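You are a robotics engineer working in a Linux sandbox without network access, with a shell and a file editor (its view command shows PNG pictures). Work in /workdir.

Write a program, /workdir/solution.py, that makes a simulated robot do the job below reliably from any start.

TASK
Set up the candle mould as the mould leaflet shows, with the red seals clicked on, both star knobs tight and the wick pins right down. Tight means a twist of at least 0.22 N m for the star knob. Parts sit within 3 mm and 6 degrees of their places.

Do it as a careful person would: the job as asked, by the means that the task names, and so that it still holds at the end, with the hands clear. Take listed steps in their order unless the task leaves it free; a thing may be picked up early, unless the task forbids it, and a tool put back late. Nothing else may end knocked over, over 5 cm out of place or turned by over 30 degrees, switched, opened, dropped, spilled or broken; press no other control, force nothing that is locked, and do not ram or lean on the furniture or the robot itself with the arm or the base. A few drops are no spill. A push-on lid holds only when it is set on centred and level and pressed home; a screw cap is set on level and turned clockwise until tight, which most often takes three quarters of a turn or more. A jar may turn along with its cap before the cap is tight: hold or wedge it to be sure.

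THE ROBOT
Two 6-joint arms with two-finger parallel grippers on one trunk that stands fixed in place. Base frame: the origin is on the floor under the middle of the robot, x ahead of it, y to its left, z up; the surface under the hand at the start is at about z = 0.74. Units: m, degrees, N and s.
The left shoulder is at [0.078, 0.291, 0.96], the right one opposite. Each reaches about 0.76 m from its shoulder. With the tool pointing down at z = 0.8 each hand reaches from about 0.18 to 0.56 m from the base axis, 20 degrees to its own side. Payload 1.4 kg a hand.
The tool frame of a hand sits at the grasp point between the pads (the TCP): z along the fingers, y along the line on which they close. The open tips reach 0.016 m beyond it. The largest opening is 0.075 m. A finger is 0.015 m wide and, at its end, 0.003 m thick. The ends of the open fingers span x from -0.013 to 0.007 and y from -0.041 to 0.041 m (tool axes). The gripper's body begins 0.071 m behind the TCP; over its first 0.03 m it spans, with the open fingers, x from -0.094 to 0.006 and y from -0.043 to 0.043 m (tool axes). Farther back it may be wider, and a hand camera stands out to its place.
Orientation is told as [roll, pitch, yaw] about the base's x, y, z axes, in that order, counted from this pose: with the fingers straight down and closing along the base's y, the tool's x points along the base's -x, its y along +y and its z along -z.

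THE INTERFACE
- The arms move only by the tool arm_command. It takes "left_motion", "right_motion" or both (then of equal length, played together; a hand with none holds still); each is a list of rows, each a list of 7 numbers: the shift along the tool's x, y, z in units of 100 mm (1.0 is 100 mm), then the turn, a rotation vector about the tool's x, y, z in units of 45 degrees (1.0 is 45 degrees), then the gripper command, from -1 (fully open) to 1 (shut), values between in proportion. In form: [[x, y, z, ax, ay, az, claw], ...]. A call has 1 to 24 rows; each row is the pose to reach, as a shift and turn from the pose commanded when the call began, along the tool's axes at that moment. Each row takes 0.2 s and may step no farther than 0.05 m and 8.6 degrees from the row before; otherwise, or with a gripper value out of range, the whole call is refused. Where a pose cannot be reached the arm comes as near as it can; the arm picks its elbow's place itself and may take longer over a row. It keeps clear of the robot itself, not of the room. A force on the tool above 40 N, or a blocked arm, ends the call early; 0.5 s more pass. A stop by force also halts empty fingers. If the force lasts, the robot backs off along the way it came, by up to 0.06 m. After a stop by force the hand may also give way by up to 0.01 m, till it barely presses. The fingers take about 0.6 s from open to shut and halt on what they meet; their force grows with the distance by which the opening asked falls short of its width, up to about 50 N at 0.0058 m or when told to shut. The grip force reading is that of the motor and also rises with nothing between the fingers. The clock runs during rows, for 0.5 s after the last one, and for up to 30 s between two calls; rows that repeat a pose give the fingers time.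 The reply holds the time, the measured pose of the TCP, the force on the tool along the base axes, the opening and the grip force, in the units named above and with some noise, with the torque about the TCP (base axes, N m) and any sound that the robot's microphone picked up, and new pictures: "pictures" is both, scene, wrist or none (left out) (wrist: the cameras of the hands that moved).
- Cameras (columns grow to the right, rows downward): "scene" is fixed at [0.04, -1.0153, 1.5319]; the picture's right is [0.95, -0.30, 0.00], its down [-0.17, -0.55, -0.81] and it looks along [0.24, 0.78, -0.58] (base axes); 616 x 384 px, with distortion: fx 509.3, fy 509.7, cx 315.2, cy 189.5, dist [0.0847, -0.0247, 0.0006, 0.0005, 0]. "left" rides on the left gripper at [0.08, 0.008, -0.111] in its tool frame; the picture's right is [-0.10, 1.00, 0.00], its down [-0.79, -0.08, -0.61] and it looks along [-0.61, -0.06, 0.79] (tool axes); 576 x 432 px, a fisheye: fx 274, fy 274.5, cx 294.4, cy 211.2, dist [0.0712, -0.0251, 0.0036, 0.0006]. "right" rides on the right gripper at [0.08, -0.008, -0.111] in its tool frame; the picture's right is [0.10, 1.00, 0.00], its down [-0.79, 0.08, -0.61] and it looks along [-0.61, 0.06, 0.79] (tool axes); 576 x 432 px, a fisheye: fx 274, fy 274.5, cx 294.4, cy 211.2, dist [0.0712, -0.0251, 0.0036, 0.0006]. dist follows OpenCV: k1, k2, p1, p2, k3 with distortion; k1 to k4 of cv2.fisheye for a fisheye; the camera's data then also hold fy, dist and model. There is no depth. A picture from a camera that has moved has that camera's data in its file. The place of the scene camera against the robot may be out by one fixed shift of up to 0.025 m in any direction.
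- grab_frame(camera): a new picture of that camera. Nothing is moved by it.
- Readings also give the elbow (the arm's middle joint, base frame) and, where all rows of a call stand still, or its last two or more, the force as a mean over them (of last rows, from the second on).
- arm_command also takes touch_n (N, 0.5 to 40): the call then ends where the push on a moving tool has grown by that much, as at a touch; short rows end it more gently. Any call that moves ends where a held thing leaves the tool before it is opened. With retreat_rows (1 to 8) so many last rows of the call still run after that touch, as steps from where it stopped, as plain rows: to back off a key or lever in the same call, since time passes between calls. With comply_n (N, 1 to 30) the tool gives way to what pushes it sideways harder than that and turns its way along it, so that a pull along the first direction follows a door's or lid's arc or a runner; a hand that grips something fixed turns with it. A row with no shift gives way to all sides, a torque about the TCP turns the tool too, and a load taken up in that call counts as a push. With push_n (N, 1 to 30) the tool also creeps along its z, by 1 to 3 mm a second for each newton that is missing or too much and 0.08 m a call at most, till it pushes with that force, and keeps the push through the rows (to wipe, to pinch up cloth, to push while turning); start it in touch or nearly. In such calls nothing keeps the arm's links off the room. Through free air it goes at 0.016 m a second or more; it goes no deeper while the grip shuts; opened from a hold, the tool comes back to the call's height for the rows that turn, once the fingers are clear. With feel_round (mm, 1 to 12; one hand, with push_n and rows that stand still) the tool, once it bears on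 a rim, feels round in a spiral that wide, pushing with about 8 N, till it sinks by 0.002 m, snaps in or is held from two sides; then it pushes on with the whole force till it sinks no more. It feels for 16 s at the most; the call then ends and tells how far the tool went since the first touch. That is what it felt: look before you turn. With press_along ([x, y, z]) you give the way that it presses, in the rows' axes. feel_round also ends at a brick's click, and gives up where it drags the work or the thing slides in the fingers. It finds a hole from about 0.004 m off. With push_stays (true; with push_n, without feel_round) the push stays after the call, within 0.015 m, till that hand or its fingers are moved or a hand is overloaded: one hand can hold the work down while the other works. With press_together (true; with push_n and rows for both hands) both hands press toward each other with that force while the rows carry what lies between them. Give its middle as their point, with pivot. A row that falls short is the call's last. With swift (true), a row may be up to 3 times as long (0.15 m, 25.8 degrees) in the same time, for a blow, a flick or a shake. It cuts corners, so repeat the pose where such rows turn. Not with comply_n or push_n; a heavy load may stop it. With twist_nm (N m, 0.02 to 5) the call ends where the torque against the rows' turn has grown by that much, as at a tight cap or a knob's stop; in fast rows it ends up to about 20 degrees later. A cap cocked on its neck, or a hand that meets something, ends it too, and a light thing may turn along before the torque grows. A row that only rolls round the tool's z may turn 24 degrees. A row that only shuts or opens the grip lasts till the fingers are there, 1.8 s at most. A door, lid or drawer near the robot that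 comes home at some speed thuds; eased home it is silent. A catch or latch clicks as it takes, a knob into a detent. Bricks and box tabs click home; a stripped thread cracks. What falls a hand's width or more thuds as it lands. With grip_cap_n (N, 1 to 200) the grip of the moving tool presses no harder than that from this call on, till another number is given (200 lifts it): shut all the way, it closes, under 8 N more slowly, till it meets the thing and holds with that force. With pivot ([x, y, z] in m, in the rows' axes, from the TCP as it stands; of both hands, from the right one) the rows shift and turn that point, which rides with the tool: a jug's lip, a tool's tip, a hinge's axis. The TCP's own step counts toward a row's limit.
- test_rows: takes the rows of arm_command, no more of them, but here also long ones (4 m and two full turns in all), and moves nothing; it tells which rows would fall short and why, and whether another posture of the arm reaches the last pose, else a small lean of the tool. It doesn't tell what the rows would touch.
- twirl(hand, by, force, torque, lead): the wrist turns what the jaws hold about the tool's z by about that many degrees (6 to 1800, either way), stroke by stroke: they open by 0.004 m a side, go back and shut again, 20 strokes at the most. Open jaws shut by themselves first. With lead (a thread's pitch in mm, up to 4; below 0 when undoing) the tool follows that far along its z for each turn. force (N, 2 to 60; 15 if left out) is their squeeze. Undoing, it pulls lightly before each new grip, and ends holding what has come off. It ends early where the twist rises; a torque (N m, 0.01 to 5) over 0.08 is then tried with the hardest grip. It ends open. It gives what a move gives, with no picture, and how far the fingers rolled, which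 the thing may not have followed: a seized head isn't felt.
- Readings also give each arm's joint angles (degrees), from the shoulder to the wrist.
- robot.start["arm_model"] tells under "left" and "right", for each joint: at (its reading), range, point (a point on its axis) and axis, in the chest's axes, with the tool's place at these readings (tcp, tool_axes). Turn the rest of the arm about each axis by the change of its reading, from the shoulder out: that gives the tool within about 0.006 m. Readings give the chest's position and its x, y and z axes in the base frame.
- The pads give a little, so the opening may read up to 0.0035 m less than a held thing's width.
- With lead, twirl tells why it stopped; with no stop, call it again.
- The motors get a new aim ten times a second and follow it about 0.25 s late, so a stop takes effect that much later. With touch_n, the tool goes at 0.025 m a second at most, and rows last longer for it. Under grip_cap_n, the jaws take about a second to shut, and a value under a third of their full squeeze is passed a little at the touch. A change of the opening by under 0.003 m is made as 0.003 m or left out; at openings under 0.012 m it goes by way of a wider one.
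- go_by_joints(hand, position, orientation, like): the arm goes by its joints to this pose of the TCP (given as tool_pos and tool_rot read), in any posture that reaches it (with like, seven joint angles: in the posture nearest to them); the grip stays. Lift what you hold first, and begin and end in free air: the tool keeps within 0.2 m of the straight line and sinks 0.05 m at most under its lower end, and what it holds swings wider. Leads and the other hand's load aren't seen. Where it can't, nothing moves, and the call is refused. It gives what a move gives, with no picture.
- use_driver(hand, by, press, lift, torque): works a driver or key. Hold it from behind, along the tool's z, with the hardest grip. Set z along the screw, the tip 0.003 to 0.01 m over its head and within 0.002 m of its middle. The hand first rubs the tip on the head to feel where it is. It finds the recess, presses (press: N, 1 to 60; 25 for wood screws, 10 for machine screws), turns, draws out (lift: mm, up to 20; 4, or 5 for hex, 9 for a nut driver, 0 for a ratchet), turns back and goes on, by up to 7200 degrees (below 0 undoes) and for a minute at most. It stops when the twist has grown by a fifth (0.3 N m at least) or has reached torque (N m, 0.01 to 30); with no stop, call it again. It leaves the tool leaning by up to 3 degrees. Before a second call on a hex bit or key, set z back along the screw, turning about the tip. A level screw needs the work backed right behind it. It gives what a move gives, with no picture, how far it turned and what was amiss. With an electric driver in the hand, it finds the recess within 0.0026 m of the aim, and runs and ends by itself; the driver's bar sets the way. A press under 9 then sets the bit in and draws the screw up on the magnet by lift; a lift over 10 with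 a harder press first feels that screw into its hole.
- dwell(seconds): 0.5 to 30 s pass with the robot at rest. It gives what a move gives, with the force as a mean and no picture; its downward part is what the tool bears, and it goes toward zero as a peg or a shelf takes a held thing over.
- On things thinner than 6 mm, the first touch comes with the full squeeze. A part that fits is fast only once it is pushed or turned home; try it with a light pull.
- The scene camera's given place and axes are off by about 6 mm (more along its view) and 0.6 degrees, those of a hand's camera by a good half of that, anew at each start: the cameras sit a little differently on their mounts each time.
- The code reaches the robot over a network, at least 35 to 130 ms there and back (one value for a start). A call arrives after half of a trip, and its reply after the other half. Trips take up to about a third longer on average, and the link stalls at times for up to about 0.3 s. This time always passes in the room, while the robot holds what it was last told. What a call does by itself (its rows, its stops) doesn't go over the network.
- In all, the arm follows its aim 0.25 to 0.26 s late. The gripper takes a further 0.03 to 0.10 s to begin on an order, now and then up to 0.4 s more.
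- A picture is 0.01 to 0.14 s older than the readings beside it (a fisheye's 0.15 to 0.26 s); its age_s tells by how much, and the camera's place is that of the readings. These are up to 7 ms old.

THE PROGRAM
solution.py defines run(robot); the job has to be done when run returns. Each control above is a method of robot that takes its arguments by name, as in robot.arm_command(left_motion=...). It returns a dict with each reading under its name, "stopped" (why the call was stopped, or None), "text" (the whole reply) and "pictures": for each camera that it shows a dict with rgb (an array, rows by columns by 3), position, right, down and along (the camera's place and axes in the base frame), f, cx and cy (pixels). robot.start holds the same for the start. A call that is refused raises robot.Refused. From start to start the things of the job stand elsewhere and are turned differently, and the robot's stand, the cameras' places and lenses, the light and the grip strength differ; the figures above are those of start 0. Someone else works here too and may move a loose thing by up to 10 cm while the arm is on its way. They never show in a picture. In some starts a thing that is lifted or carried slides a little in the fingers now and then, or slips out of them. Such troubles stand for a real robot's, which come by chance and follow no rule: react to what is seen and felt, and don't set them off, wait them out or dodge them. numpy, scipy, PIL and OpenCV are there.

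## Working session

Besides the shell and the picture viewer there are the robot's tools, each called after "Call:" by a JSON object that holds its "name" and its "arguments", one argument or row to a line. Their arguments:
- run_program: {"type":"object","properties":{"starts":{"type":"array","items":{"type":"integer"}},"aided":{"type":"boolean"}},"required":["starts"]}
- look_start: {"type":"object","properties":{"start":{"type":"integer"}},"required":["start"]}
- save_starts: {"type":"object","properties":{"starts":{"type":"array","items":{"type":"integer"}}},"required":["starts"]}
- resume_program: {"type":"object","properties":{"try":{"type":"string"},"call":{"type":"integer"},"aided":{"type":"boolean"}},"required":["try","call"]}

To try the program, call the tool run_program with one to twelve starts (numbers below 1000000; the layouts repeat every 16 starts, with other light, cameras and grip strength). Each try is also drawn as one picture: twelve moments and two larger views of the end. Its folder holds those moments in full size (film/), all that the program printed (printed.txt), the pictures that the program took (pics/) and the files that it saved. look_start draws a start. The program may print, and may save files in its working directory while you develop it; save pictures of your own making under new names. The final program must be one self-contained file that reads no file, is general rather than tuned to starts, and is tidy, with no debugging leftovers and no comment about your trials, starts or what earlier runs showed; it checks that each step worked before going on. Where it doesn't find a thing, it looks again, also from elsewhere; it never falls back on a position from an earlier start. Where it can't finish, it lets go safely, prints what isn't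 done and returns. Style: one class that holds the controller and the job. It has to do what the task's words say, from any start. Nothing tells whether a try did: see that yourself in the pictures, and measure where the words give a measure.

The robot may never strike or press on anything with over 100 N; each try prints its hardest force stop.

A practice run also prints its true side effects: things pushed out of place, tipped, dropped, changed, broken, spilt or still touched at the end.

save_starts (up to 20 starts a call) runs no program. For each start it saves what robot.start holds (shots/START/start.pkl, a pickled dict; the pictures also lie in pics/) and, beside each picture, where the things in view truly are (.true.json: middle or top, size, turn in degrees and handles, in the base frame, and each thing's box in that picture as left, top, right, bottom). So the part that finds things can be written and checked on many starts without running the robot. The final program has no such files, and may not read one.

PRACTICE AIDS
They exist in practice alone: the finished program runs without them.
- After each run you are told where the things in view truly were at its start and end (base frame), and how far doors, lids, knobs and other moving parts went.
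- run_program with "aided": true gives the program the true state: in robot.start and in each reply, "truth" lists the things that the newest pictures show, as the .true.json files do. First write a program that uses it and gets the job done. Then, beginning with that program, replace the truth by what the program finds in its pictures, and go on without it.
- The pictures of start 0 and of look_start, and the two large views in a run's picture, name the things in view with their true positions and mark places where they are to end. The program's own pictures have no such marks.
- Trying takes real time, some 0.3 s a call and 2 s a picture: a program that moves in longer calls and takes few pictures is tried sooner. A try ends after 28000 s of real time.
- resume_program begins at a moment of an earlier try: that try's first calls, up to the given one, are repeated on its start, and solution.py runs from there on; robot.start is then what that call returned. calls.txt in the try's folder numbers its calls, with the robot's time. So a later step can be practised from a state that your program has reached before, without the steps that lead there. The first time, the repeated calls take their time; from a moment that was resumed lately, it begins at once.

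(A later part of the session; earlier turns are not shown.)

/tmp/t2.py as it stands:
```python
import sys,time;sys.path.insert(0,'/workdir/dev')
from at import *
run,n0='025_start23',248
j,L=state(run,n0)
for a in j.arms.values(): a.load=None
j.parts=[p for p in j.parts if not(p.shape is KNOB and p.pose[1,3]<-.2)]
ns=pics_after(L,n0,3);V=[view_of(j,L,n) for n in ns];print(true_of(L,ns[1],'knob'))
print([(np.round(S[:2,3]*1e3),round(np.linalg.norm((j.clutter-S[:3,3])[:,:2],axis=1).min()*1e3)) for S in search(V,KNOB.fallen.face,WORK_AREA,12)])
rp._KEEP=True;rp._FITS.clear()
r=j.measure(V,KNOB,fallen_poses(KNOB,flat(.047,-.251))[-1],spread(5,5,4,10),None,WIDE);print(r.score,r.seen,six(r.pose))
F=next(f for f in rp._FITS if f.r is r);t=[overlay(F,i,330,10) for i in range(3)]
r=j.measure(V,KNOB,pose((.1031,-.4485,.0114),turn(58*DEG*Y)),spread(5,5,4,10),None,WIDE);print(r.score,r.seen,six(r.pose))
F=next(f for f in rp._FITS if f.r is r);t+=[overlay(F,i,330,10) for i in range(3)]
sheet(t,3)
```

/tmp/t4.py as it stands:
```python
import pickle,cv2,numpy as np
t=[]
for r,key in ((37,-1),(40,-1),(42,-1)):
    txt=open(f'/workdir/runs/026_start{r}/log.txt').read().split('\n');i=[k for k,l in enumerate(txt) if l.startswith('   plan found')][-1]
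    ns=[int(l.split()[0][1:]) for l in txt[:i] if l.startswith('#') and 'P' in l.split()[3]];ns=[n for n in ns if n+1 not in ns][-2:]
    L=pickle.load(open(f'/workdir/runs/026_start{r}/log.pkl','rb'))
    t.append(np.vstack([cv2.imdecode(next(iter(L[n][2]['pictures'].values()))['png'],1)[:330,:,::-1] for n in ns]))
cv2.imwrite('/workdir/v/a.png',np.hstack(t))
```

Call:
{"name": "run_program", "arguments": {
  "starts": [61,62,63,64,65,66,67,68,69,70,71,72],
  "aided": true
}}

```text
start 61: the program ran to its end; ended at 6134 s after 3837 calls; force stops 0; side effects: none; picture: runs/031_start61/film.png
truly, at the start (base frame, m): mould tube middle [0.299, -0.174, 0.78], turned 57.0 degrees; wick pin middle [0.524, -0.372, 0.811], turned -111.0 degrees; mould tube middle [0.351, 0.075, 0.78], turned 138.0 degrees; wick pin middle [0.506, -0.415, 0.811], turned -111.0 degrees; pouring plate middle [0.232, 0.021, 0.747], turned -93.0 degrees; wick bar middle [0.531, -0.188, 0.746], turned -84.0 degrees; mould seal middle [0.497, 0.083, 0.75], turned 79.0 degrees; star knob middle [0.394, -0.362, 0.75], turned -82.0 degrees; mould seal middle [0.329, -0.089, 0.75], turned -67.0 degrees; star knob middle [0.544, -0.498, 0.75], turned 27.0 degrees; scrap tray middle [0.42, -0.61, 0.752], turned -90.0 degrees; wing nut middle [0.46, -0.726, 0.885], turned -90.0 degrees; mould base middle [0.435, -0.175, 0.806], turned -90.0 degrees; pin block middle [0.515, -0.394, 0.762], turned -111.0 degrees; brass link middle [0.513, 0.363, 0.76], turned -90.0 degrees; brass link middle [0.513, 0.407, 0.76], turned -90.0 degrees
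truly, at the end (base frame, m): mould tube middle [0.44, -0.142, 0.794], turned 1.0 degrees; wick pin middle [0.44, -0.202, 0.825], turned -129.0 degrees; mould tube middle [0.44, -0.202, 0.794], turned -73.0 degrees; wick pin middle [0.518, 0.037, 0.745], turned -124.0 degrees; pouring plate middle [0.441, -0.171, 0.842], turned -91.0 degrees; wick bar middle [0.441, -0.173, 0.866], turned 89.0 degrees; star knob middle [0.438, -0.265, 0.85], turned -25.0 degrees; star knob middle [0.442, -0.079, 0.85], turned 45.0 degrees; scrap tray middle [0.42, -0.61, 0.752], turned -90.0 degrees; wing nut middle [0.46, -0.726, 0.885], turned -90.0 degrees; pin block middle [0.515, -0.394, 0.762], turned -111.0 degrees; brass link middle [0.513, 0.407, 0.76], turned -90.0 degrees; brass link middle [0.513, 0.363, 0.76], turned -90.0 degrees
Trying again: the wick pin has turned in the fingers.
Trying again: the wick pin does not go into its place.
Trying again: the wick pin has turned in the fingers.
Trying again: the wick pin does not go into its place.
Trying again: the wick pin does not go into its place.
Trying again: the wick pin has turned in the fingers.
Trying again: the wick pin does not go into its place.
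Trying again: the right arm was stopped: stopped in row 18 (right hand): the held thing left the tool; the commanded pose is now the measured one.
Trying again: the wick pin sits too far askew in the fingers.
Trying again: the wick pin sits too far askew in the fingers.
Trying again: the wick pin does not go into its place.
Trying again: the wick pin does not show in the fingers.
Trying again: the wick pin sits too far askew in the fingers.
Trying again: the wick pin sits too far askew in the fingers.
Trying again: the left arm was stopped: stopped in row 5 (left hand): the held thing left the tool; the commanded pose is now the measured one.
Not done: 1 x wick pin to fit.

start 62: the program ran to its end; ended at 1043 s after 518 calls; force stops 0; side effects: none; picture: runs/031_start62/film.png
truly, at the start (base frame, m): mould tube middle [0.557, 0.082, 0.78], turned -138.0 degrees; wick pin middle [0.506, -0.422, 0.811], turned -67.0 degrees; mould tube middle [0.288, -0.19, 0.78], turned 179.0 degrees; wick pin middle [0.523, -0.465, 0.811], turned -67.0 degrees; pouring plate middle [0.311, 0.015, 0.747], turned -80.0 degrees; wick bar middle [0.29, -0.355, 0.746], turned -128.0 degrees; mould seal middle [0.54, -0.007, 0.75], turned -154.0 degrees; star knob middle [0.552, -0.289, 0.75], turned -101.0 degrees; mould seal middle [0.44, -0.009, 0.75], turned -147.0 degrees; star knob middle [0.433, -0.34, 0.75], turned -95.0 degrees; scrap tray middle [0.42, -0.61, 0.752], turned -90.0 degrees; wing nut middle [0.46, -0.726, 0.885], turned -90.0 degrees; pin block middle [0.514, -0.443, 0.762], turned -67.0 degrees; mould base middle [0.435, -0.175, 0.806], turned -90.0 degrees; reed cap middle [0.46, -0.855, 0.863], turned -90.0 degrees; brass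 link middle [0.513, 0.363, 0.76], turned -90.0 degrees
truly, at the end (base frame, m): mould tube middle [0.436, -0.145, 0.794], turned -177.0 degrees; wick pin middle [0.436, -0.204, 0.825], turned -56.0 degrees; mould tube middle [0.435, -0.205, 0.794], turned -173.0 degrees; wick pin middle [0.436, -0.144, 0.825], turned -33.0 degrees; pouring plate middle [0.436, -0.174, 0.842], turned -90.0 degrees; wick bar middle [0.436, -0.174, 0.866], turned -90.0 degrees; star knob middle [0.435, -0.268, 0.85], turned 146.0 degrees; star knob middle [0.435, -0.082, 0.85], turned 67.0 degrees; scrap tray middle [0.42, -0.61, 0.752], turned -90.0 degrees; wing nut middle [0.46, -0.726, 0.885], turned -90.0 degrees; pin block middle [0.515, -0.443, 0.762], turned -66.0 degrees
Trying again: the seal has turned in the fingers.
The candle mould is set up.

start 63: the program ran to its end; ended at 3590 s after 2178 calls; force stops 0; side effects: none; picture: runs/031_start63/film.png
truly, at the start (base frame, m): mould tube middle [0.484, 0.117, 0.78], turned 32.0 degrees; wick pin middle [0.49, -0.246, 0.811], turned -101.0 degrees; mould tube middle [0.269, -0.208, 0.78], turned 81.0 degrees; wick pin middle [0.48, -0.292, 0.811], turned -101.0 degrees; pouring plate middle [0.278, -0.014, 0.747], turned -94.0 degrees; wick bar middle [0.199, 0.066, 0.746], turned 100.0 degrees; mould seal middle [0.294, 0.152, 0.75], turned -61.0 degrees; star knob middle [0.326, -0.304, 0.75], turned -64.0 degrees; mould seal middle [0.367, 0.099, 0.75], turned -79.0 degrees; star knob middle [0.533, -0.416, 0.75], turned 38.0 degrees; mould base middle [0.385, -0.125, 0.806], turned -90.0 degrees; pin block middle [0.485, -0.269, 0.762], turned -101.0 degrees; mould leaflet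 middle [0.669, -0.12, 0.873], turned -83.0 degrees; brass link middle [0.463, 0.413, 0.76], turned -90.0 degrees; brass link middle [0.463, 0.457, 0.76], turned -90.0 degrees; brass link middle [0.535, 0.413, 0.76], turned -90.0 degrees
truly, at the end (base frame, m): mould tube middle [0.388, -0.093, 0.794], turned -20.0 degrees; wick pin middle [0.286, -0.177, 0.745], turned -177.0 degrees; mould tube middle [0.387, -0.153, 0.794], turned 61.0 degrees; wick pin middle [0.387, -0.153, 0.825], turned -123.0 degrees; pouring plate middle [0.388, -0.123, 0.842], turned -91.0 degrees; wick bar middle [0.386, -0.124, 0.866], turned 89.0 degrees; star knob middle [0.386, -0.216, 0.85], turned -70.0 degrees; star knob middle [0.388, -0.03, 0.85], turned -37.0 degrees; wing nut middle [0.41, -0.676, 0.885], turned -90.0 degrees; scrap tray middle [0.37, -0.56, 0.752], turned -90.0 degrees; brass link middle [0.535, 0.457, 0.76], turned -90.0 degrees; brass link middle [0.535, 0.413, 0.76], turned -90.0 degrees; link block middle [0.535, 0.435, 0.751], turned -90.0 degrees; pin block middle [0.486, -0.268, 0.762], turned -101.0 degrees; reed cap middle [0.41, -0.805, 0.863], turned -90.0 degrees; peg block middle [0.535, 0.552, 0.751], turned -90.0 degrees
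Trying again: the wick bar does not show in the fingers.
Trying again: the wick pin has turned in the fingers.
Trying again: the wick pin has turned in the fingers.
Trying again: the wick pin has turned in the fingers.
Trying again: the wick pin has turned in the fingers.
Trying again: the wick pin has turned in the fingers.
Trying again: the wick pin does not go into its place.
Trying again: the wick pin has turned in the fingers.
Trying again: the wick pin has turned in the fingers.
Trying again: the wick pin does not go into its place.
Trying again: the wick pin has turned in the fingers.
Trying again: the wick pin has turned in the fingers.
Trying again: the wick pin has turned in the fingers.
Trying again: the wick pin has turned in the fingers.
Trying again: the wick pin sits too far askew in the fingers.
Trying again: the wick pin has turned in the fingers.
Trying again: the wick pin has turned in the fingers.
Not done: 1 x wick pin to fit.

start 64: the program ran to its end; ended at 2592 s after 1419 calls; force stops 0; side effects: none; picture: runs/031_start64/film.png
truly, at the start (base frame, m): mould tube middle [0.54, -0.013, 0.78], turned -60.0 degrees; wick pin middle [0.506, -0.248, 0.811], turned -63.0 degrees; mould tube middle [0.541, -0.106, 0.78], turned -84.0 degrees; wick pin middle [0.525, -0.29, 0.811], turned -63.0 degrees; pouring plate middle [0.27, 0.066, 0.747], turned -79.0 degrees; wick bar middle [0.319, -0.181, 0.746], turned -111.0 degrees; mould seal middle [0.475, 0.108, 0.75], turned 161.0 degrees; star knob middle [0.431, -0.255, 0.75], turned -90.0 degrees; mould seal middle [0.377, 0.076, 0.75], turned 3.0 degrees; star knob middle [0.407, -0.376, 0.75], turned -54.0 degrees; scrap tray middle [0.42, -0.51, 0.752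], turned -90.0 degrees; mould base middle [0.435, -0.075, 0.806], turned -90.0 degrees; pin block middle [0.515, -0.269, 0.762], turned -63.0 degrees; reed cap middle [0.46, -0.755, 0.863], turned -90.0 degrees; rusty reed middle [0.46, -0.755, 0.815], turned -90.0 degrees; loom beater middle [0.46, -0.755, 0.813], turned -90.0 degrees
truly, at the end (base frame, m): mould tube middle [0.433, -0.045, 0.794], turned -140.0 degrees; wick pin middle [0.363, 0.072, 0.745], turned -27.0 degrees; mould tube middle [0.435, -0.104, 0.794], turned 173.0 degrees; wick pin middle [0.458, 0.125, 0.745], turned -31.0 degrees; pouring plate middle [0.435, -0.074, 0.842], turned -90.0 degrees; wick bar middle [0.436, -0.075, 0.866], turned -90.0 degrees; star knob middle [0.434, 0.018, 0.85], turned -115.0 degrees; mould seal middle [0.435, -0.105, 0.764], turned -29.0 degrees; star knob middle [0.436, -0.168, 0.85], turned -35.0 degrees; wing nut middle [0.46, -0.626, 0.885], turned -90.0 degrees; scrap tray middle [0.42, -0.51, 0.752], turned -90.0 degrees; brass link middle [0.513, 0.463, 0.76], turned -90.0 degrees; brass link middle [0.513, 0.507, 0.76], turned -90.0 degrees; reed cap middle [0.46, -0.755, 0.863], turned -90.0 degrees; rusty reed middle [0.46, -0.755, 0.815], turned -90.0 degrees; pin block middle [0.516, -0.269, 0.762], turned -62.0 degrees
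Trying again: the pouring plate is not where it was.
Trying again: the wick pin has turned in the fingers.
Trying again: the wick pin has turned in the fingers.
Trying again: the right arm was stopped: stopped in row 3 (right hand): the held thing left the tool; the commanded pose is now the measured one.
Trying again: the wick pin does not go into its place.
Trying again: the left arm was stopped: stopped in row 5 (left hand): the held thing left the tool; the commanded pose is now the measured one.
Trying again: the right arm was stopped: stopped in row 5 (right hand): the held thing left the tool; the commanded pose is now the measured one.
Trying again: the wick pin sits too far askew in the fingers.
Trying again: the wick pin sits too far askew in the fingers.
Trying again: the wick pin has turned in the fingers.
Trying again: the wick pin has turned in the fingers.
Trying again: the wick pin sits too far askew in the fingers.
Trying again: the wick pin sits too far askew in the fingers.
Trying again: the wick pin has turned in the fingers.
Trying again: the wick pin sits too far askew in the fingers.
Not done: 2 x wick pin to fit.

start 65: the program ran to its end; ended at 1867 s after 885 calls; force stops 0; side effects: none; picture: runs/031_start65/film.png
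truly, at the start (base frame, m): mould tube middle [0.508, 0.141, 0.78], turned -80.0 degrees; wick pin middle [0.536, -0.234, 0.811], turned -98.0 degrees; mould tube middle [0.597, 0.113, 0.78], turned 69.0 degrees; wick pin middle [0.527, -0.28, 0.811], turned -98.0 degrees; pouring plate middle [0.318, -0.189, 0.747], turned -102.0 degrees; wick bar middle [0.603, -0.272, 0.746], turned -85.0 degrees; mould seal middle [0.319, 0.172, 0.75], turned 55.0 degrees; star knob middle [0.42, -0.274, 0.75], turned -122.0 degrees; mould seal middle [0.517, 0.065, 0.75], turned 89.0 degrees; star knob middle [0.357, -0.351, 0.75], turned -121.0 degrees; wing nut middle [0.46, -0.626, 0.885], turned -90.0 degrees; scrap tray middle [0.42, -0.51, 0.752], turned -90.0 degrees; reed cap middle [0.46, -0.755, 0.863], turned -90.0 degrees; mould base middle [0.435, -0.075, 0.806], turned -90.0 degrees; pin block middle [0.531, -0.257, 0.762], turned -98.0 degrees; rusty reed middle [0.46, -0.755, 0.815], turned -90.0 degrees
truly, at the end (base frame, m): mould tube middle [0.437, -0.045, 0.794], turned -148.0 degrees; mould tube middle [0.436, -0.105, 0.794], turned 16.0 degrees; wick pin middle [0.328, -0.124, 0.745], turned 176.0 degrees; pouring plate middle [0.437, -0.074, 0.842], turned -91.0 degrees; wick bar middle [0.437, -0.074, 0.866], turned 89.0 degrees; star knob middle [0.435, -0.167, 0.85], turned 11.0 degrees; star knob middle [0.438, 0.018, 0.85], turned -105.0 degrees; scrap tray middle [0.42, -0.51, 0.752], turned -90.0 degrees; reed cap middle [0.46, -0.755, 0.863], turned -90.0 degrees; rusty reed middle [0.46, -0.755, 0.815], turned -90.0 degrees
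Trying again: the pouring plate is not where it was.
Trying again: the wick pin has turned in the fingers.
Trying again: the wick pin has turned in the fingers.
Trying again: the wick pin sits too far askew in the fingers.
Trying again: the right arm was stopped: stopped in row 4 (right hand): the held thing left the tool; the commanded pose is now the measured one.
Trying again: the right arm was stopped: stopped in row 5 (right hand): the held thing left the tool; the commanded pose is now the measured one.
Trying again: the wick pin sits too far askew in the fingers.
Trying again: the wick pin sits too far askew in the fingers.
Trying again: the right arm was stopped: stopped in row 6 (right hand): the held thing left the tool; the commanded pose is now the measured one.
Trying again: the wick pin sits too far askew in the fingers.
Trying again: the wick pin sits too far askew in the fingers.
Trying again: the wick pin sits too far askew in the fingers.
Trying again: the right arm was stopped: stopped in row 16 (right hand): the held thing left the tool; the commanded pose is now the measured one.
Trying again: the wick pin sits too far askew in the fingers.
Trying again: the wick pin is not where it was.
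Trying again: the wick pin does not show in the fingers.
Not done: 2 x wick pin to fit.

start 66: the program ran to its end; ended at 1281 s after 626 calls; force stops 0; side effects: cm pin is still touched; picture: runs/031_start66/film.png
truly, at the start (base frame, m): mould tube middle [0.506, 0.086, 0.78], turned -56.0 degrees; wick pin middle [0.478, -0.271, 0.811], turned -108.0 degrees; mould tube middle [0.549, -0.036, 0.78], turned 71.0 degrees; wick pin middle [0.462, -0.315, 0.811], turned -108.0 degrees; pouring plate middle [0.231, 0.041, 0.747], turned -79.0 degrees; wick bar middle [0.209, -0.28, 0.746], turned 92.0 degrees; mould seal middle [0.476, 0.196, 0.75], turned -110.0 degrees; star knob middle [0.494, -0.108, 0.75], turned 10.0 degrees; mould seal middle [0.365, 0.117, 0.75], turned -167.0 degrees; star knob middle [0.364, -0.36, 0.75], turned 14.0 degrees; wing nut middle [0.41, -0.626, 0.885], turned -90.0 degrees; scrap tray middle [0.37, -0.51, 0.752], turned -90.0 degrees; brass link middle [0.463, 0.463, 0.76], turned -90.0 degrees; pin block middle [0.47, -0.293, 0.762], turned -108.0 degrees; mould base middle [0.385, -0.075, 0.806], turned -90.0 degrees; brass link middle [0.463, 0.507, 0.76], turned -90.0 degrees
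truly, at the end (base frame, m): mould tube middle [0.385, -0.045, 0.794], turned 101.0 degrees; wick pin middle [0.385, -0.106, 0.825], turned -105.0 degrees; mould tube middle [0.385, -0.105, 0.794], turned 94.0 degrees; wick pin middle [0.28, -0.131, 0.853], turned -14.0 degrees; pouring plate middle [0.386, -0.075, 0.842], turned -90.0 degrees; wick bar middle [0.385, -0.076, 0.866], turned 90.0 degrees; mould seal middle [0.385, -0.045, 0.764], turned 113.0 degrees; star knob middle [0.385, 0.018, 0.85], turned 76.0 degrees; star knob middle [0.385, -0.168, 0.85], turned 32.0 degrees; mould base middle [0.385, -0.075, 0.806], turned -90.0 degrees; pin block middle [0.47, -0.293, 0.762], turned -108.0 degrees; brass link middle [0.463, 0.463, 0.76], turned -90.0 degrees; brass link middle [0.463, 0.507, 0.76], turned -90.0 degrees; brass link middle [0.535, 0.463, 0.76], turned -90.0 degrees; link block middle [0.535, 0.485, 0.751], turned -90.0 degrees; mould leaflet middle [0.721, -0.081, 0.873], turned -91.0 degrees
was refused: row 1 steps farther than a row can; nothing moved.
Trying again: a move was refused: row 1 steps farther than a row can; nothing moved.
Trying again: a move was refused: row 1 steps farther than a row can; nothing moved.
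Trying again: a move was refused: row 1 steps farther than a row can; nothing moved.
Trying again: a move was refused: row 1 steps farther than a row can; nothing moved.
Trying again: a move was refused: row 1 steps farther than a row can; nothing moved.
Trying again: a move was refused: row 1 steps farther than a row can; nothing moved.
Trying again: a move was refused: row 1 steps farther than a row can; nothing moved.
Trying again: a move was refused: row 1 steps farther than a row can; nothing moved.
Trying again: a move was refused: row 1 steps farther than a row can; nothing moved.
Trying again: a move was refused: row 1 steps farther than a row can; nothing moved.
Trying again: a move was refused: row 1 steps farther than a row can; nothing moved.
Trying again: a move was refused: row 1 steps farther than a row can; nothing moved.
Trying again: a move was refused: row 1 steps farther than a row can; nothing moved.
Trying again: a move was refused: row 1 steps farther than a row can; nothing moved.
Trying again: a move was refused: row 1 steps farther than a row can; nothing moved.
Trying again: a move was refused: row 1 steps farther than a row can; nothing moved.
Trying again: a move was refused: row 1 steps farther than a row can; nothing moved.
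Trying again: a move was refused: row 1 steps farther than a row can; nothing moved.
Trying again: a move was refused: row 1 steps farther than a row can; nothing moved.
Trying again: a move was refused: row 1 steps farther than a row can; nothing moved.
Trying again: a move was refused: row 1 steps farther than a row can; nothing moved.
Trying again: a move was refused: row 1 steps farther than a row can; nothing moved.
Trying again: a move was refused: row 1 steps farther than a row can; nothing moved.
While withdrawing: a move was refused: row 1 steps farther than a row can; nothing moved.
While withdrawing: a move was refused: row 1 steps farther than a row can; nothing moved.
While withdrawing: a move was refused: row 1 steps farther than a row can; nothing moved.
While withdrawing: a move was refused: row 1 steps farther than a row can; nothing moved.
While withdrawing: a move was refused: row 1 steps farther than a row can; nothing moved.
Not done: 1 x wick pin to fit.

start 67: the program ran to its end; ended at 2967 s after 1580 calls; force stops 0; side effects: none; picture: runs/031_start67/film.png
truly, at the start (base frame, m): mould tube middle [0.438, 0.16, 0.78], turned 17.0 degrees; wick pin middle [0.488, -0.239, 0.811], turned -89.0 degrees; mould tube middle [0.529, -0.045, 0.78], turned 10.0 degrees; wick pin middle [0.487, -0.286, 0.811], turned -89.0 degrees; pouring plate middle [0.253, 0.071, 0.747], turned 116.0 degrees; wick bar middle [0.263, -0.37, 0.746], turned -141.0 degrees; mould seal middle [0.445, 0.044, 0.75], turned 82.0 degrees; star knob middle [0.41, -0.317, 0.75], turned -94.0 degrees; mould seal middle [0.373, 0.053, 0.75], turned -85.0 degrees; star knob middle [0.556, -0.415, 0.75], turned -11.0 degrees; scrap tray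 middle [0.37, -0.56, 0.752], turned -90.0 degrees; wing nut middle [0.41, -0.676, 0.885], turned -90.0 degrees; mould base middle [0.385, -0.125, 0.806], turned -90.0 degrees; pin block middle [0.488, -0.262, 0.762], turned -89.0 degrees; brass link middle [0.463, 0.413, 0.76], turned -90.0 degrees; reed cap middle [0.41, -0.805, 0.863], turned -90.0 degrees
truly, at the end (base frame, m): mould tube middle [0.386, -0.095, 0.794], turned -102.0 degrees; wick pin middle [0.433, 0.048, 0.745], turned 61.0 degrees; mould tube middle [0.386, -0.155, 0.794], turned 38.0 degrees; wick pin middle [0.285, -0.062, 0.745], turned -1.0 degrees; pouring plate middle [0.386, -0.125, 0.842], turned 90.0 degrees; wick bar middle [0.386, -0.125, 0.866], turned -90.0 degrees; mould seal middle [0.385, -0.155, 0.764], turned -37.0 degrees; star knob middle [0.385, -0.218, 0.85], turned 80.0 degrees; mould seal middle [0.386, -0.095, 0.764], turned -67.0 degrees; star knob middle [0.386, -0.032, 0.85], turned 62.0 degrees; wing nut middle [0.41, -0.676, 0.885], turned -90.0 degrees; scrap tray middle [0.37, -0.56, 0.752], turned -90.0 degrees; brass link middle [0.463, 0.457, 0.76], turned -90.0 degrees; brass link middle [0.463, 0.413, 0.76], turned -90.0 degrees; brass link middle [0.535, 0.457, 0.76], turned -90.0 degrees; brass link middle [0.535, 0.413, 0.76], turned -90.0 degrees
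Trying again: the seal is not where it was.
Trying again: the pouring plate does not show in the fingers.
Trying again: the wick pin has turned in the fingers.
Trying again: the wick pin has turned in the fingers.
Trying again: the wick pin has turned in the fingers.
Trying again: the wick pin has turned in the fingers.
Trying again: the wick pin has turned in the fingers.
Trying again: the wick pin has turned in the fingers.
Trying again: the wick pin has turned in the fingers.
Trying again: the wick pin has turned in the fingers.
Trying again: the wick pin has turned in the fingers.
Trying again: the wick pin has turned in the fingers.
Trying again: the wick pin has turned in the fingers.
Trying again: the wick pin has turned in the fingers.
Trying again: the wick pin does not go into its place.
Trying again: the wick pin has turned in the fingers.
Trying again: the wick pin has turned in the fingers.
Not done: 2 x wick pin to fit.

start 68: the program ran to its end; ended at 1011 s after 492 calls; force stops 0; side effects: none; picture: runs/031_start68/film.png
truly, at the start (base frame, m): mould tube middle [0.561, -0.182, 0.78], turned -97.0 degrees; wick pin middle [0.559, -0.444, 0.811], turned -87.0 degrees; mould tube middle [0.306, -0.283, 0.78], turned -37.0 degrees; wick pin middle [0.56, -0.491, 0.811], turned -87.0 degrees; pouring plate middle [0.302, -0.091, 0.747], turned -90.0 degrees; wick bar middle [0.319, -0.452, 0.746], turned 84.0 degrees; mould seal middle [0.418, 0.042, 0.75], turned 39.0 degrees; star knob middle [0.548, -0.348, 0.75], turned -112.0 degrees; mould seal middle [0.532, -0.07, 0.75], turned 79.0 degrees; star knob middle [0.373, -0.453, 0.75], turned -95.0 degrees; scrap tray middle [0.42, -0.66, 0.752], turned -90.0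 degrees; mould base middle [0.435, -0.225, 0.806], turned -90.0 degrees; wing nut middle [0.46, -0.776, 0.885], turned -90.0 degrees; pin block middle [0.56, -0.467, 0.762], turned -87.0 degrees; brass link middle [0.513, 0.313, 0.76], turned -90.0 degrees; brass link middle [0.513, 0.357, 0.76], turned -90.0 degrees
truly, at the end (base frame, m): mould tube middle [0.437, -0.195, 0.794], turned 83.0 degrees; wick pin middle [0.436, -0.255, 0.825], turned -63.0 degrees; mould tube middle [0.436, -0.255, 0.794], turned -34.0 degrees; wick pin middle [0.436, -0.195, 0.825], turned -44.0 degrees; pouring plate middle [0.437, -0.224, 0.842], turned -91.0 degrees; wick bar middle [0.436, -0.225, 0.866], turned -90.0 degrees; mould seal middle [0.436, -0.255, 0.764], turned 119.0 degrees; star knob middle [0.437, -0.132, 0.85], turned 177.0 degrees; mould seal middle [0.436, -0.195, 0.764], turned 18.0 degrees; star knob middle [0.435, -0.318, 0.85], turned -101.0 degrees; scrap tray middle [0.42, -0.66, 0.752], turned -90.0 degrees; brass link middle [0.513, 0.357, 0.76], turned -90.0 degrees; brass link middle [0.513, 0.313, 0.76], turned -90.0 degrees; wing nut middle [0.46, -0.776, 0.885], turned -90.0 degrees; mould base middle [0.436, -0.225, 0.806], turned -91.0 degrees; pin block middle [0.561, -0.467, 0.762], turned -87.0 degrees
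Trying again: the right arm was stopped: stopped in row 6 (right hand): the held thing left the tool; the commanded pose is now the measured one.
The candle mould is set up.

start 69: the program ran to its end; ended at 1001 s after 496 calls; force stops 0; side effects: none; picture: runs/031_start69/film.png
truly, at the start (base frame, m): mould tube middle [0.554, 0.018, 0.78], turned 177.0 degrees; wick pin middle [0.563, -0.378, 0.811], turned -91.0 degrees; mould tube middle [0.551, -0.169, 0.78], turned -17.0 degrees; wick pin middle [0.56, -0.425, 0.811], turned -91.0 degrees; pouring plate middle [0.3, -0.059, 0.747], turned 60.0 degrees; wick bar middle [0.325, -0.332, 0.746], turned -94.0 degrees; mould seal middle [0.305, 0.095, 0.75], turned -57.0 degrees; star knob middle [0.543, -0.311, 0.75], turned -68.0 degrees; mould seal middle [0.451, -0.001, 0.75], turned -95.0 degrees; star knob middle [0.417, -0.431, 0.75], turned 174.0 degrees; scrap tray middle [0.42, -0.61, 0.752], turned -90.0 degrees; wing nut middle [0.46, -0.726, 0.885], turned -90.0 degrees; pin block middle [0.562, -0.401, 0.762], turned -92.0 degrees; mould base middle [0.435, -0.175, 0.806], turned -90.0 degrees; reed cap middle [0.46, -0.855, 0.863], turned -90.0 degrees; brass link middle [0.513, 0.363, 0.76], turned -90.0 degrees
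truly, at the end (base frame, m): mould tube middle [0.435, -0.145, 0.794], turned 146.0 degrees; wick pin middle [0.435, -0.205, 0.825], turned -64.0 degrees; mould tube middle [0.434, -0.204, 0.794], turned -105.0 degrees; wick pin middle [0.436, -0.145, 0.825], turned -43.0 degrees; pouring plate middle [0.434, -0.174, 0.842], turned 89.0 degrees; wick bar middle [0.435, -0.175, 0.866], turned -91.0 degrees; star knob middle [0.436, -0.082, 0.85], turned -14.0 degrees; star knob middle [0.434, -0.268, 0.85], turned -165.0 degrees; scrap tray middle [0.42, -0.61, 0.752], turned -90.0 degrees; wing nut middle [0.46, -0.726, 0.885], turned -90.0 degrees; brass link middle [0.513, 0.407, 0.76], turned -90.0 degrees; brass link middle [0.513, 0.363, 0.76], turned -90.0 degrees; pin block middle [0.562, -0.4, 0.762], turned -91.0 degrees
The candle mould is set up.

start 70: the program ran to its end; ended at 999 s after 501 calls; force stops 0; side effects: none; picture: runs/031_start70/film.png
truly, at the start (base frame, m): mould tube middle [0.521, 0.03, 0.78], turned -89.0 degrees; wick pin middle [0.579, -0.158, 0.811], turned -90.0 degrees; mould tube middle [0.594, 0.116, 0.78], turned -38.0 degrees; wick pin middle [0.577, -0.205, 0.811], turned -90.0 degrees; pouring plate middle [0.267, 0.143, 0.747], turned 93.0 degrees; wick bar middle [0.399, -0.393, 0.746], turned -12.0 degrees; mould seal middle [0.48, 0.219, 0.75], turned -70.0 degrees; star knob middle [0.446, -0.237, 0.75], turned -106.0 degrees; mould seal middle [0.389, 0.124, 0.75], turned 86.0 degrees; star knob middle [0.334, -0.186, 0.75], turned -127.0 degrees; scrap tray middle [0.42, -0.51, 0.752], turned -90.0 degrees; wing nut middle [0.46, -0.626, 0.885], turned -90.0 degrees; brass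 link middle [0.513, 0.463, 0.76], turned -90.0 degrees; reed cap middle [0.46, -0.755, 0.863], turned -90.0 degrees; rusty reed middle [0.46, -0.755, 0.815], turned -90.0 degrees; mould base middle [0.435, -0.075, 0.806], turned -90.0 degrees
truly, at the end (base frame, m): mould tube middle [0.435, -0.044, 0.794], turned -97.0 degrees; wick pin middle [0.436, -0.045, 0.825], turned -72.0 degrees; mould tube middle [0.435, -0.105, 0.794], turned -78.0 degrees; wick pin middle [0.436, -0.105, 0.825], turned -75.0 degrees; pouring plate middle [0.436, -0.076, 0.842], turned 90.0 degrees; wick bar middle [0.436, -0.075, 0.866], turned 90.0 degrees; mould seal middle [0.435, -0.045, 0.764], turned 155.0 degrees; star knob middle [0.436, -0.168, 0.85], turned -69.0 degrees; star knob middle [0.434, 0.018, 0.85], turned 151.0 degrees; wing nut middle [0.46, -0.626, 0.885], turned -90.0 degrees; scrap tray middle [0.42, -0.51, 0.752], turned -90.0 degrees; brass link middle [0.513, 0.463, 0.76], turned -90.0 degrees; brass link middle [0.513, 0.507, 0.76], turned -90.0 degrees; reed cap middle [0.46, -0.755, 0.863], turned -90.0 degrees; rusty reed middle [0.46, -0.755, 0.815], turned -90.0 degrees
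Trying again: the wick bar is not where it was.
The candle mould is set up.

start 71: the program ran to its end; ended at 1000 s after 504 calls; force stops 0; side effects: none; picture: runs/031_start71/film.png
truly, at the start (base frame, m): mould tube middle [0.616, -0.061, 0.78], turned 150.0 degrees; wick pin middle [0.616, -0.236, 0.811], turned -117.0 degrees; mould tube middle [0.395, -0.118, 0.78], turned 119.0 degrees; wick pin middle [0.594, -0.277, 0.811], turned -117.0 degrees; pouring plate middle [0.311, -0.037, 0.747], turned -92.0 degrees; wick bar middle [0.399, -0.302, 0.746], turned 119.0 degrees; mould seal middle [0.567, 0.156, 0.75], turned -179.0 degrees; star knob middle [0.529, -0.24, 0.75], turned -94.0 degrees; mould seal middle [0.482, 0.096, 0.75], turned -143.0 degrees; star knob middle [0.525, -0.335, 0.75], turned -67.0 degrees; wing nut middle [0.51, -0.626, 0.885], turned -90.0 degrees; scrap tray middle [0.47, -0.51, 0.752], turned -90.0 degrees; mould base middle [0.485, -0.075, 0.806], turned -90.0 degrees; reed cap middle [0.51, -0.755, 0.863], turned -90.0 degrees; rusty reed middle [0.51, -0.755, 0.815], turned -90.0 degrees; loom beater middle [0.51, -0.755, 0.813], turned -90.0 degrees
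truly, at the end (base frame, m): mould tube middle [0.485, -0.045, 0.794], turned 165.0 degrees; wick pin middle [0.486, -0.044, 0.825], turned -95.0 degrees; mould tube middle [0.485, -0.105, 0.794], turned -173.0 degrees; wick pin middle [0.485, -0.104, 0.825], turned -87.0 degrees; pouring plate middle [0.485, -0.074, 0.842], turned -90.0 degrees; wick bar middle [0.485, -0.074, 0.866], turned -90.0 degrees; star knob middle [0.485, 0.018, 0.85], turned -134.0 degrees; star knob middle [0.484, -0.168, 0.85], turned 74.0 degrees; wing nut middle [0.51, -0.626, 0.885], turned -90.0 degrees; scrap tray middle [0.47, -0.51, 0.752], turned -90.0 degrees; brass link middle [0.563, 0.463, 0.76], turned -90.0 degrees; brass link middle [0.563, 0.507, 0.76], turned -90.0 degrees; reed cap middle [0.51, -0.755, 0.863], turned -90.0 degrees
The candle mould is set up.

start 72: the program ran to its end; ended at 3591 s after 2089 calls; force stops 0; side effects: none; picture: runs/031_start72/film.png
truly, at the start (base frame, m): mould tube middle [0.479, 0.095, 0.78], turned 162.0 degrees; wick pin middle [0.51, -0.295, 0.811], turned -81.0 degrees; mould tube middle [0.482, -0.069, 0.78], turned 22.0 degrees; wick pin middle [0.515, -0.341, 0.811], turned -81.0 degrees; pouring plate middle [0.298, 0.194, 0.747], turned 95.0 degrees; wick bar middle [0.257, -0.216, 0.746], turned -108.0 degrees; mould seal middle [0.393, 0.054, 0.75], turned 99.0 degrees; star knob middle [0.472, -0.19, 0.75], turned -99.0 degrees; mould seal middle [0.287, -0.057, 0.75], turned -22.0 degrees; star knob middle [0.434, -0.325, 0.75], turned -92.0 degrees; scrap tray middle [0.37, -0.56, 0.752], turned -90.0 degrees; wing nut middle [0.41, -0.676, 0.885], turned -90.0 degrees; pin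 block middle [0.512, -0.318, 0.762], turned -81.0 degrees; brass link middle [0.463, 0.413, 0.76], turned -90.0 degrees; mould base middle [0.385, -0.125, 0.806], turned -90.0 degrees; reed cap middle [0.41, -0.805, 0.863], turned -90.0 degrees
truly, at the end (base frame, m): mould tube middle [0.388, -0.094, 0.794], turned 111.0 degrees; wick pin middle [0.307, -0.227, 0.745], turned -152.0 degrees; mould tube middle [0.387, -0.153, 0.794], turned 89.0 degrees; wick pin middle [0.386, -0.154, 0.825], turned -80.0 degrees; pouring plate middle [0.387, -0.123, 0.842], turned 90.0 degrees; wick bar middle [0.386, -0.124, 0.866], turned -90.0 degrees; mould seal middle [0.387, -0.153, 0.764], turned 121.0 degrees; star knob middle [0.387, -0.03, 0.85], turned -103.0 degrees; mould seal middle [0.387, -0.093, 0.764], turned -113.0 degrees; star knob middle [0.386, -0.216, 0.85], turned -9.0 degrees; wing nut middle [0.41, -0.676, 0.885], turned -90.0 degrees; scrap tray middle [0.37, -0.56, 0.752], turned -90.0 degrees; brass link middle [0.463, 0.457, 0.76], turned -90.0 degrees; brass link middle [0.463, 0.413, 0.76], turned -90.0 degrees; pin block middle [0.513, -0.318, 0.762], turned -82.0 degrees; brass link middle [0.535, 0.457, 0.76], turned -90.0 degrees
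Trying again: the wick pin has turned in the fingers.
Trying again: the wick pin has turned in the fingers.
Trying again: the wick pin has turned in the fingers.
Trying again: the wick pin does not go into its place.
Trying again: the wick pin has turned in the fingers.
Trying again: the wick pin has turned in the fingers.
Trying again: the wick pin has turned in the fingers.
Trying again: the wick pin sits too far askew in the fingers.
Trying again: the left arm was stopped: stopped in row 7 (left hand): the held thing left the tool; the commanded pose is now the measured one.
Trying again: the wick pin does not go into its place.
Trying again: the wick pin has turned in the fingers.
Trying again: the right arm was stopped: stopped in row 5 (right hand): the held thing left the tool; the commanded pose is now the measured one.
Trying again: the wick pin has turned in the fingers.
Trying again: the wick pin has turned in the fingers.
Not done: 1 x wick pin to fit.
```

```bash
cd /workdir && cat dev/t2.py; cat dev/pl.sh; cat dev/t1.py; cat dev/t4.py; cat dev/sh.sh; python3 dev/t2.py 'runs/031*/log.txt' | head -60
```

```text
import glob,re,sys,numpy as np
R=[]
for f in sorted(glob.glob(sys.argv[1])):
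    pin=False;cur=None
    for l in open(f):
        if l.startswith('>> plan'): pin='wick pin' in l
        if not pin: continue
        m=re.match(r'   lined \[(\S+) (\S+) (\S+)\]\[\S+ \S+ (\S+)\]',l)
        if m:
            x,y,z,a=map(float,m.groups());y-=np.copysign(30,y);a=np.radians(a);cur=(x*np.cos(a)+y*np.sin(a),y*np.cos(a)-x*np.sin(a)) if z<141 else None
        m=re.search(r"touch_n': 5.*load\[(\S+) (\S+) (\S+)\]",l)
        if m and cur:
            if float(m[3])<128 and abs(float(m[1]))<4 : R.append((*cur,1))
            elif float(m[3])>128 and '028_start52' not in f: R.append((*cur,0))
            cur=None
R=np.array(R);print(len(R),R[:,2].mean())
for k in (0,1):
    for lo,hi in zip([-3,-.6,-.3,0,.3,.6],[-.6,-.3,0,.3,.6,3]):
        s=R[(R[:,k]>=lo)&(R[:,k]<hi)];print(k,lo,hi,len(s),int(s[:,2].sum()))
#!/bin/bash
# pl.sh RUN : compact log of the pin insertions
awk '/^>> plan/{p=/wick pin/} /^>> bring/&&p{q=1} /^>> (plan|seek|install)/{q=0} q' /workdir/runs/$1/log.txt | grep -v "SNAP\|fit wick bar\|fit_load\|line_up" | awk '/^#/{if(/load/){match($0,/load[^F]*/);s=substr($0,RSTART+4,RLENGTH-4); if(/touch|push/)printf "\n%s %s%s",$1,s,/stopped/?"S":""; t=/touch|push/};next} /true/{if(t)printf " true tilt %s foot %s",$8,$10;t=0;next} /fit wick pin/{next} {printf "\n%s",$0}'; echo
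import sys;sys.path.insert(0,'/workdir/dev')
from at import *
import re
run=sys.argv[1];t=[];ns=[];last=None
for l in open(f'/workdir/runs/{run}/log.txt'):
    if l.startswith('>> plan'): pin='wick pin' in l
    if l.startswith('#'): last=int(l.split()[0][1:])
    if l.startswith('   lined') and pin: ns.append(last)
for n in ns[:int(sys.argv[2])]:
    j,L=state(run,n);h=next(c for c in L[n][2]['pictures'] if c!='scene');v=view_of(j,L,n);a=j.arms[h]
    j.take_bearing(v);j.measure_load(v,j.load_pose(h)[2,3]>.141);T=v.tool@a.held
    px=lambda p:project(v,apply(inverse(v.camera),p))
    tip=px(T[:3,3]);y=np.copysign(.03,T[1,3]);c=np.int32(tip)-(14,14);k=11
    im=cv2.resize(v.rgb[c[1]:c[1]+28,c[0]:c[0]+28,::-1],None,fx=k,fy=k,interpolation=cv2.INTER_CUBIC)
    for pts,col in ((ring(y,.1317,.0019,ANY,.0005)[:,:3],(0,255,0)),(apply(T,ring(0,0,.00145,ANY,.0005)[:,:3]),(255,255,0))):
        for p in px(pts): cv2.circle(im,tuple(np.int32((p-c+.5)*k)),1,col,-1)
    cv2.putText(im,str(n)+six(T).split(']')[0],(4,20),0,.55,(0,255,255),1);t.append(im)
sheet(t,4)
import glob,re,sys,numpy as np,cv2
im=np.full((600,600,3),255,np.uint8);R=[]
for r in range(-3,4): cv2.line(im,(300+r*100,0),(300+r*100,600),(220,)*3);cv2.line(im,(0,300+r*100),(600,300+r*100),(220,)*3)
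for f in sorted(glob.glob(sys.argv[1])):
    pin=False;cur=None
    if '028_start52' in f or '023_' in f: continue
    for l in open(f):
        if l.startswith('>> plan'): pin='wick pin' in l
        if not pin: continue
        if l.startswith('   lined'): cur=0
        m=re.search(r"touch_n': 5.*load\[(\S+) (\S+) (\S+)\]\[\S+ \S+ (\S+)\]",l)
        if m and cur is not None:
            x,y,z,a=map(float,m.groups());y-=np.copysign(30,y);a=np.radians(a);p=(x*np.cos(a)+y*np.sin(a),y*np.cos(a)-x*np.sin(a))
            if 128<z<132.6:
                cv2.circle(im,(int(300+p[0]*100),int(300-p[1]*100)),6 if cur==0 else 3,(0,0,255) if '/03' in f else (255,0,0),-1);cur+=1;R.append(z)
            else: cur=None
cv2.imwrite('v/a.png',im);print(np.percentile(R,[10,50,90]))
#!/bin/bash
# sh.sh RUN from to : compact log between two calls
awk -v a=$2 -v b=$3 '/^#/{n=substr($1,2)+0} n>=a&&n<=b&&!/SNAP/' /workdir/runs/$1/log.txt | sed -e "s/arm_c/c/; s/  */ /g; s/mould //; s/, 'press_along[^]]*]//; s/stopped in row \([0-9]*\) ([a-z]* hand): the /STOP\1 /; s/; the commanded.*//; s/stops so far.*//; s/ as much as was asked//" | cut -c1-${4:-185}
190 0.8368421052631579
0 -3 -0.6 15 13
0 -0.6 -0.3 36 31
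0 -0.3 0 37 31
0 0 0.3 36 29
0 0.3 0.6 28 23
0 0.6 3 38 32
1 -3 -0.6 13 10
1 -0.6 -0.3 33 27
1 -0.3 0 44 39
1 0 0.3 40 32
1 0.3 0.6 31 27
1 0.6 3 29 24
```

```bash
cd /workdir && diff dev/c_job_v6.py src/c_job.py; diff dev/b_shapes_v6.py src/b_shapes.py
```

```text
14a15
> FEEDS = np.arange(98, 0, -18) * MM
94a96,100
> def matches(found, shape, least):
>     """Whether a fit is good enough. A long part that is shifted along itself still matches half of its edges."""
>     return found.score > (0.68 if shape.long else least)
> 
> 
432c438
<         arm, views = self.arms[hand], []
---
>         arm, views, mould = self.arms[hand], [], assembly(self.parts)
443,445c449,450
<             found = best_fit(self.measure(views[-1:], BASE, guess, spread(12, 12, 3, 3), self.parts[0], FAR)
<                              for guess in places + [np.eye(4)])
<             if found.score > 0.6 and found.seen > 150:
---
>             found = best_fit(fit(views[-1:], mould, guess, spread(12, 12, 3, 3), None, FAR) for guess in places + [np.eye(4)])
>             if found.score > 0.55 and found.seen > 150:
500c505
<         if found.score > 0.45 and found.seen > 20:
---
>         if found.seen > 20 and matches(found, part.shape, 0.45):
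502c507
<         return found.score > 0.45 or found.seen <= 20
---
>         return found.seen <= 20 or matches(found, part.shape, 0.45)
557c562
<         if found.score > 0.6:
---
>         if matches(found, shape, 0.6):
566,567c571,572
<     def measure_load(self, view, afresh=True):
<         """Measure how the part sits in the fingers. A pin's tip is sought afresh only well above its hole."""
---
>     def measure_load(self, view, tip_shows=False):
>         """Measure how the part sits in the fingers, unless something hides it."""
571c576
<         if found.score < 0.33 or not self.holds(view.hand):
---
>         if not self.holds(view.hand) or found.seen > 20 and not matches(found, shape, 0.33):
573,579c578,581
<         if shape is PIN:
<             if arm.tip is not None:
<                 found.pose = pin_toward(view, found.pose, arm.tip)
<             tip = find_pin_tip(view, found.pose) if afresh else None
<             if tip is not None:
<                 arm.tip, found.pose = tip, pin_toward(view, found.pose, tip)
<         arm.held = inverse(view.tool) @ found.pose
---
>         if tip_shows:
>             arm.tip = find_pin_tip(view, found.pose)
>         if found.seen > 20:
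>             arm.held = inverse(view.tool) @ (found.pose if arm.tip is None else pin_toward(view, found.pose, arm.tip))
623c625,626
<         self.travel(hand, high @ inverse(arm.held))
---
>         first = self.tip_spot(hand, high) if shape is PIN else high
>         self.travel(hand, first @ inverse(arm.held))
625c628
<             self.line_up(hand, high, 1.5 * MM if shape is PIN else np.inf, True)
---
>             self.line_up(hand, first, 3 * MM if shape is PIN else np.inf, shape is PIN)
627,628c630,631
<             self.line_up(hand, near, 0.7 * MM, False)
<             if self.seat(hand, goal):
---
>             self.line_up(hand, near, 0.7 * MM)
>             if self.thread(hand, goal) if shape is PIN else self.seat(hand, goal):
630c633
<             self.go(hand, high @ inverse(arm.held), step=5 * MM)
---
>             self.go(hand, high @ inverse(arm.held), first @ inverse(arm.held), step=5 * MM)
632a636,641
>     def tip_spot(self, hand, high):
>         """A place beside `high` where the held pin's tip shows against the bar's plain top, clear of the hole."""
>         arm = self.arms[hand]
>         toward = (high @ inverse(arm.held) @ arm.eye - high)[:3, 3]
>         return shifted(high, 14 * MM * (toward / toward[2] - Z) + np.copysign(10 * MM, toward[1]) * Y)
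> 
636c645
<         if all(self.lower(hand, shifted(goal, -2 * MM * Z), 5) > shape.proud + 2 * MM for _ in range(2)):
---
>         if not self.lower(hand, goal, shape.proud):
638,639d646
<         if shape is PIN:
<             self.thread(hand, goal)
644c651,656
<         """Dab the pin's tip round the hole in its seal till it sinks in."""
---
>         """Feed the pin through the bar in stages that make up for the arm's drift, dab its tip round the hole
>         in its seal till it sinks in, and press it home; False if it is not right down."""
>         for height in FEEDS:
>             if not self.lower(hand, shifted(goal, height * Z), 5 * MM):
>                 return False
>             self.catch_up(hand)
646,649c658,663
<             if (self.load_pose(hand) - goal)[2, 3] > 1.4 * MM:
<                 place = turned(goal, swing, apply(goal, PIN.low * Z))
<                 self.steer(hand, shifted(place, 7 * MM * Z))
<                 self.lower(hand, shifted(place, -2 * MM * Z), 5)
---
>             place = turned(goal, swing, apply(goal, PIN.low * Z))
>             self.steer(hand, shifted(place, 7 * MM * Z))
>             if self.lower(hand, place, PIN.proud):
>                 break
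>         self.press(hand, PIN.push, 6)
>         return (self.load_pose(hand) - goal)[2, 3] < 0.5 * MM
655c669
<     def line_up(self, hand, place, within, afresh):
---
>     def line_up(self, hand, place, within, tip_shows=False):
663c677
<             self.measure_load(view, afresh)
---
>             self.measure_load(view, tip_shows)
673,676c687,694
<     def lower(self, hand, place, force, step=3 * MM):
<         """Lower the held part to the place, or till it meets the force; gives how far above the place it is."""
<         self.move(hand, [place @ inverse(self.arms[hand].held)], step=step, touch_n=force)
<         return (self.load_pose(hand) - place)[2, 3]
---
>     def lower(self, hand, place, within):
>         """Lower the held part till it meets something, just below the place at most; True if it ends within
>         that height of the place. Friction can pass for a touch, so it is tried twice."""
>         for _ in range(2):
>             self.move(hand, [shifted(place, -2 * MM * Z) @ inverse(self.arms[hand].held)], step=3 * MM, touch_n=5)
>             if (self.load_pose(hand) - place)[2, 3] < within:
>                 return True
>         return False
726c744
<         limits = np.array([2.5, 2.5, 2 if part.shape is PIN else 3]) * MM
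---
>         limits = np.array([2.5, 2.5, 1.3 if part.shape is PIN else 3]) * MM
732c750,751
<             if found.score > 0.4 and (miss < limits).all() and slant(found.pose) < 4.5 * DEG:
---
>             shows = matches(found, part.shape, 0.4 if part.shape is KNOB else 0.62)
>             if shows and (miss < limits).all() and slant(found.pose) < 4.5 * DEG:
132a133,140
> def assembly(parts):
>     """The parts together as one shape."""
>     def edges(eye):
>         own = [(part.pose, part.shape.edges(apply(inverse(part.pose), eye))) for part in parts]
>         return np.vstack([np.c_[apply(T, rows[:, :3]), rows[:, 3:6] @ T[:3, :3].T, rows[:, 6:]] for T, rows in own])
>     return kind("mould", edges, [solid(apply(part.pose, body.corners)) for part in parts for body in part.shape.solids], None)
> 
> 
171c179
< handling(PIN, width=14, low=115, rise=54, ys=STUDS, z=19.8, gap=116, proud=7, push=12)
---
> handling(PIN, width=14, low=115, rise=54, ys=STUDS, z=20.3, gap=115.5, proud=1.6, push=12)
320,321c328,329
< def find_pin_tip(view, T):
<     """The pixel of the tip of the pin at about T, where the thin line of its shaft ends; None if unclear."""
---
> def pin_line(view, T):
>     """The pixel of the tip of a pin at T, and the direction in which its shaft runs there."""
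323,325c331,338
<     along = (far - near) / np.linalg.norm(far - near)
<     steps = np.arange(-40, 40, 0.25)
<     line = far + steps[:, None] * along + np.array([-3, 0, 3])[:, None, None] * (-along[1], along[0])
---
>     return far, (far - near) / np.linalg.norm(far - near)
> 
> 
> def find_pin_tip(view, T):
>     """The pixel of the tip of the pin at about T, where the thin line of its shaft ends."""
>     far, along = pin_line(view, T)
>     steps = np.arange(-45, 35, 0.25)
>     line = far + steps[:, None] * along + np.array([-3.3, 0, 3.3])[:, None, None] * (-along[1], along[0])
328,337c341,344
<     ends = np.arange(36, len(steps) - 12)
<     jump, *beside = (np.linalg.norm(colour[ends + 6] - colour[ends - 6], axis=1) for colour in (middle, left, right))
<     before = np.min([ridge[ends - back] for back in range(6, 37, 3)], axis=0)
<     scores = np.minimum(before, jump - np.minimum(*beside)) - ridge[ends + 7]
<     end = ends[(scores * np.exp(-0.5 * (steps[ends] / 20) ** 2)).argmax()]
<     if scores[end - ends[0]] < 0.06:
<         return None
<     change = np.diff(middle[end - 10:end + 11], axis=0) @ (middle[end + 6] - middle[end - 6])
<     weights = np.maximum(change - change.max() / 3, 0)
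<     return far + (weights @ (steps[end - 10:end + 10] + 0.125) / weights.sum() - 1.4) * along
---
>     end = 9 + np.cumsum(np.clip(ridge / 0.09 - 1, -1, 0.7))[12:-12].argmax()
>     change = np.diff(middle[end - 8:end + 9], axis=0) @ (middle[end + 6] - middle[end - 6])
>     weights = np.maximum(change - change.max() / 3, 1e-9)
>     return far + (weights @ (steps[end - 8:end + 8] + 0.125) / weights.sum() - 0.6) * along
341,343c348,351
<     """The pin's pose T, swung about its head till its tip shows at the pixel."""
<     length = 120 * MM
<     head, eye, ray = apply(T, length * Z), view.camera[:3, 3], view.camera[:3, :3] @ rays(view, pixel)
---
>     """The pin's pose T, swung about its head, to or from the camera, till its tip shows level with the pixel."""
>     length, (far, along) = 120 * MM, pin_line(view, T)
>     ray = view.camera[:3, :3] @ rays(view, far + (pixel - far) @ along * along)
>     head, eye = apply(T, length * Z), view.camera[:3, 3]
```

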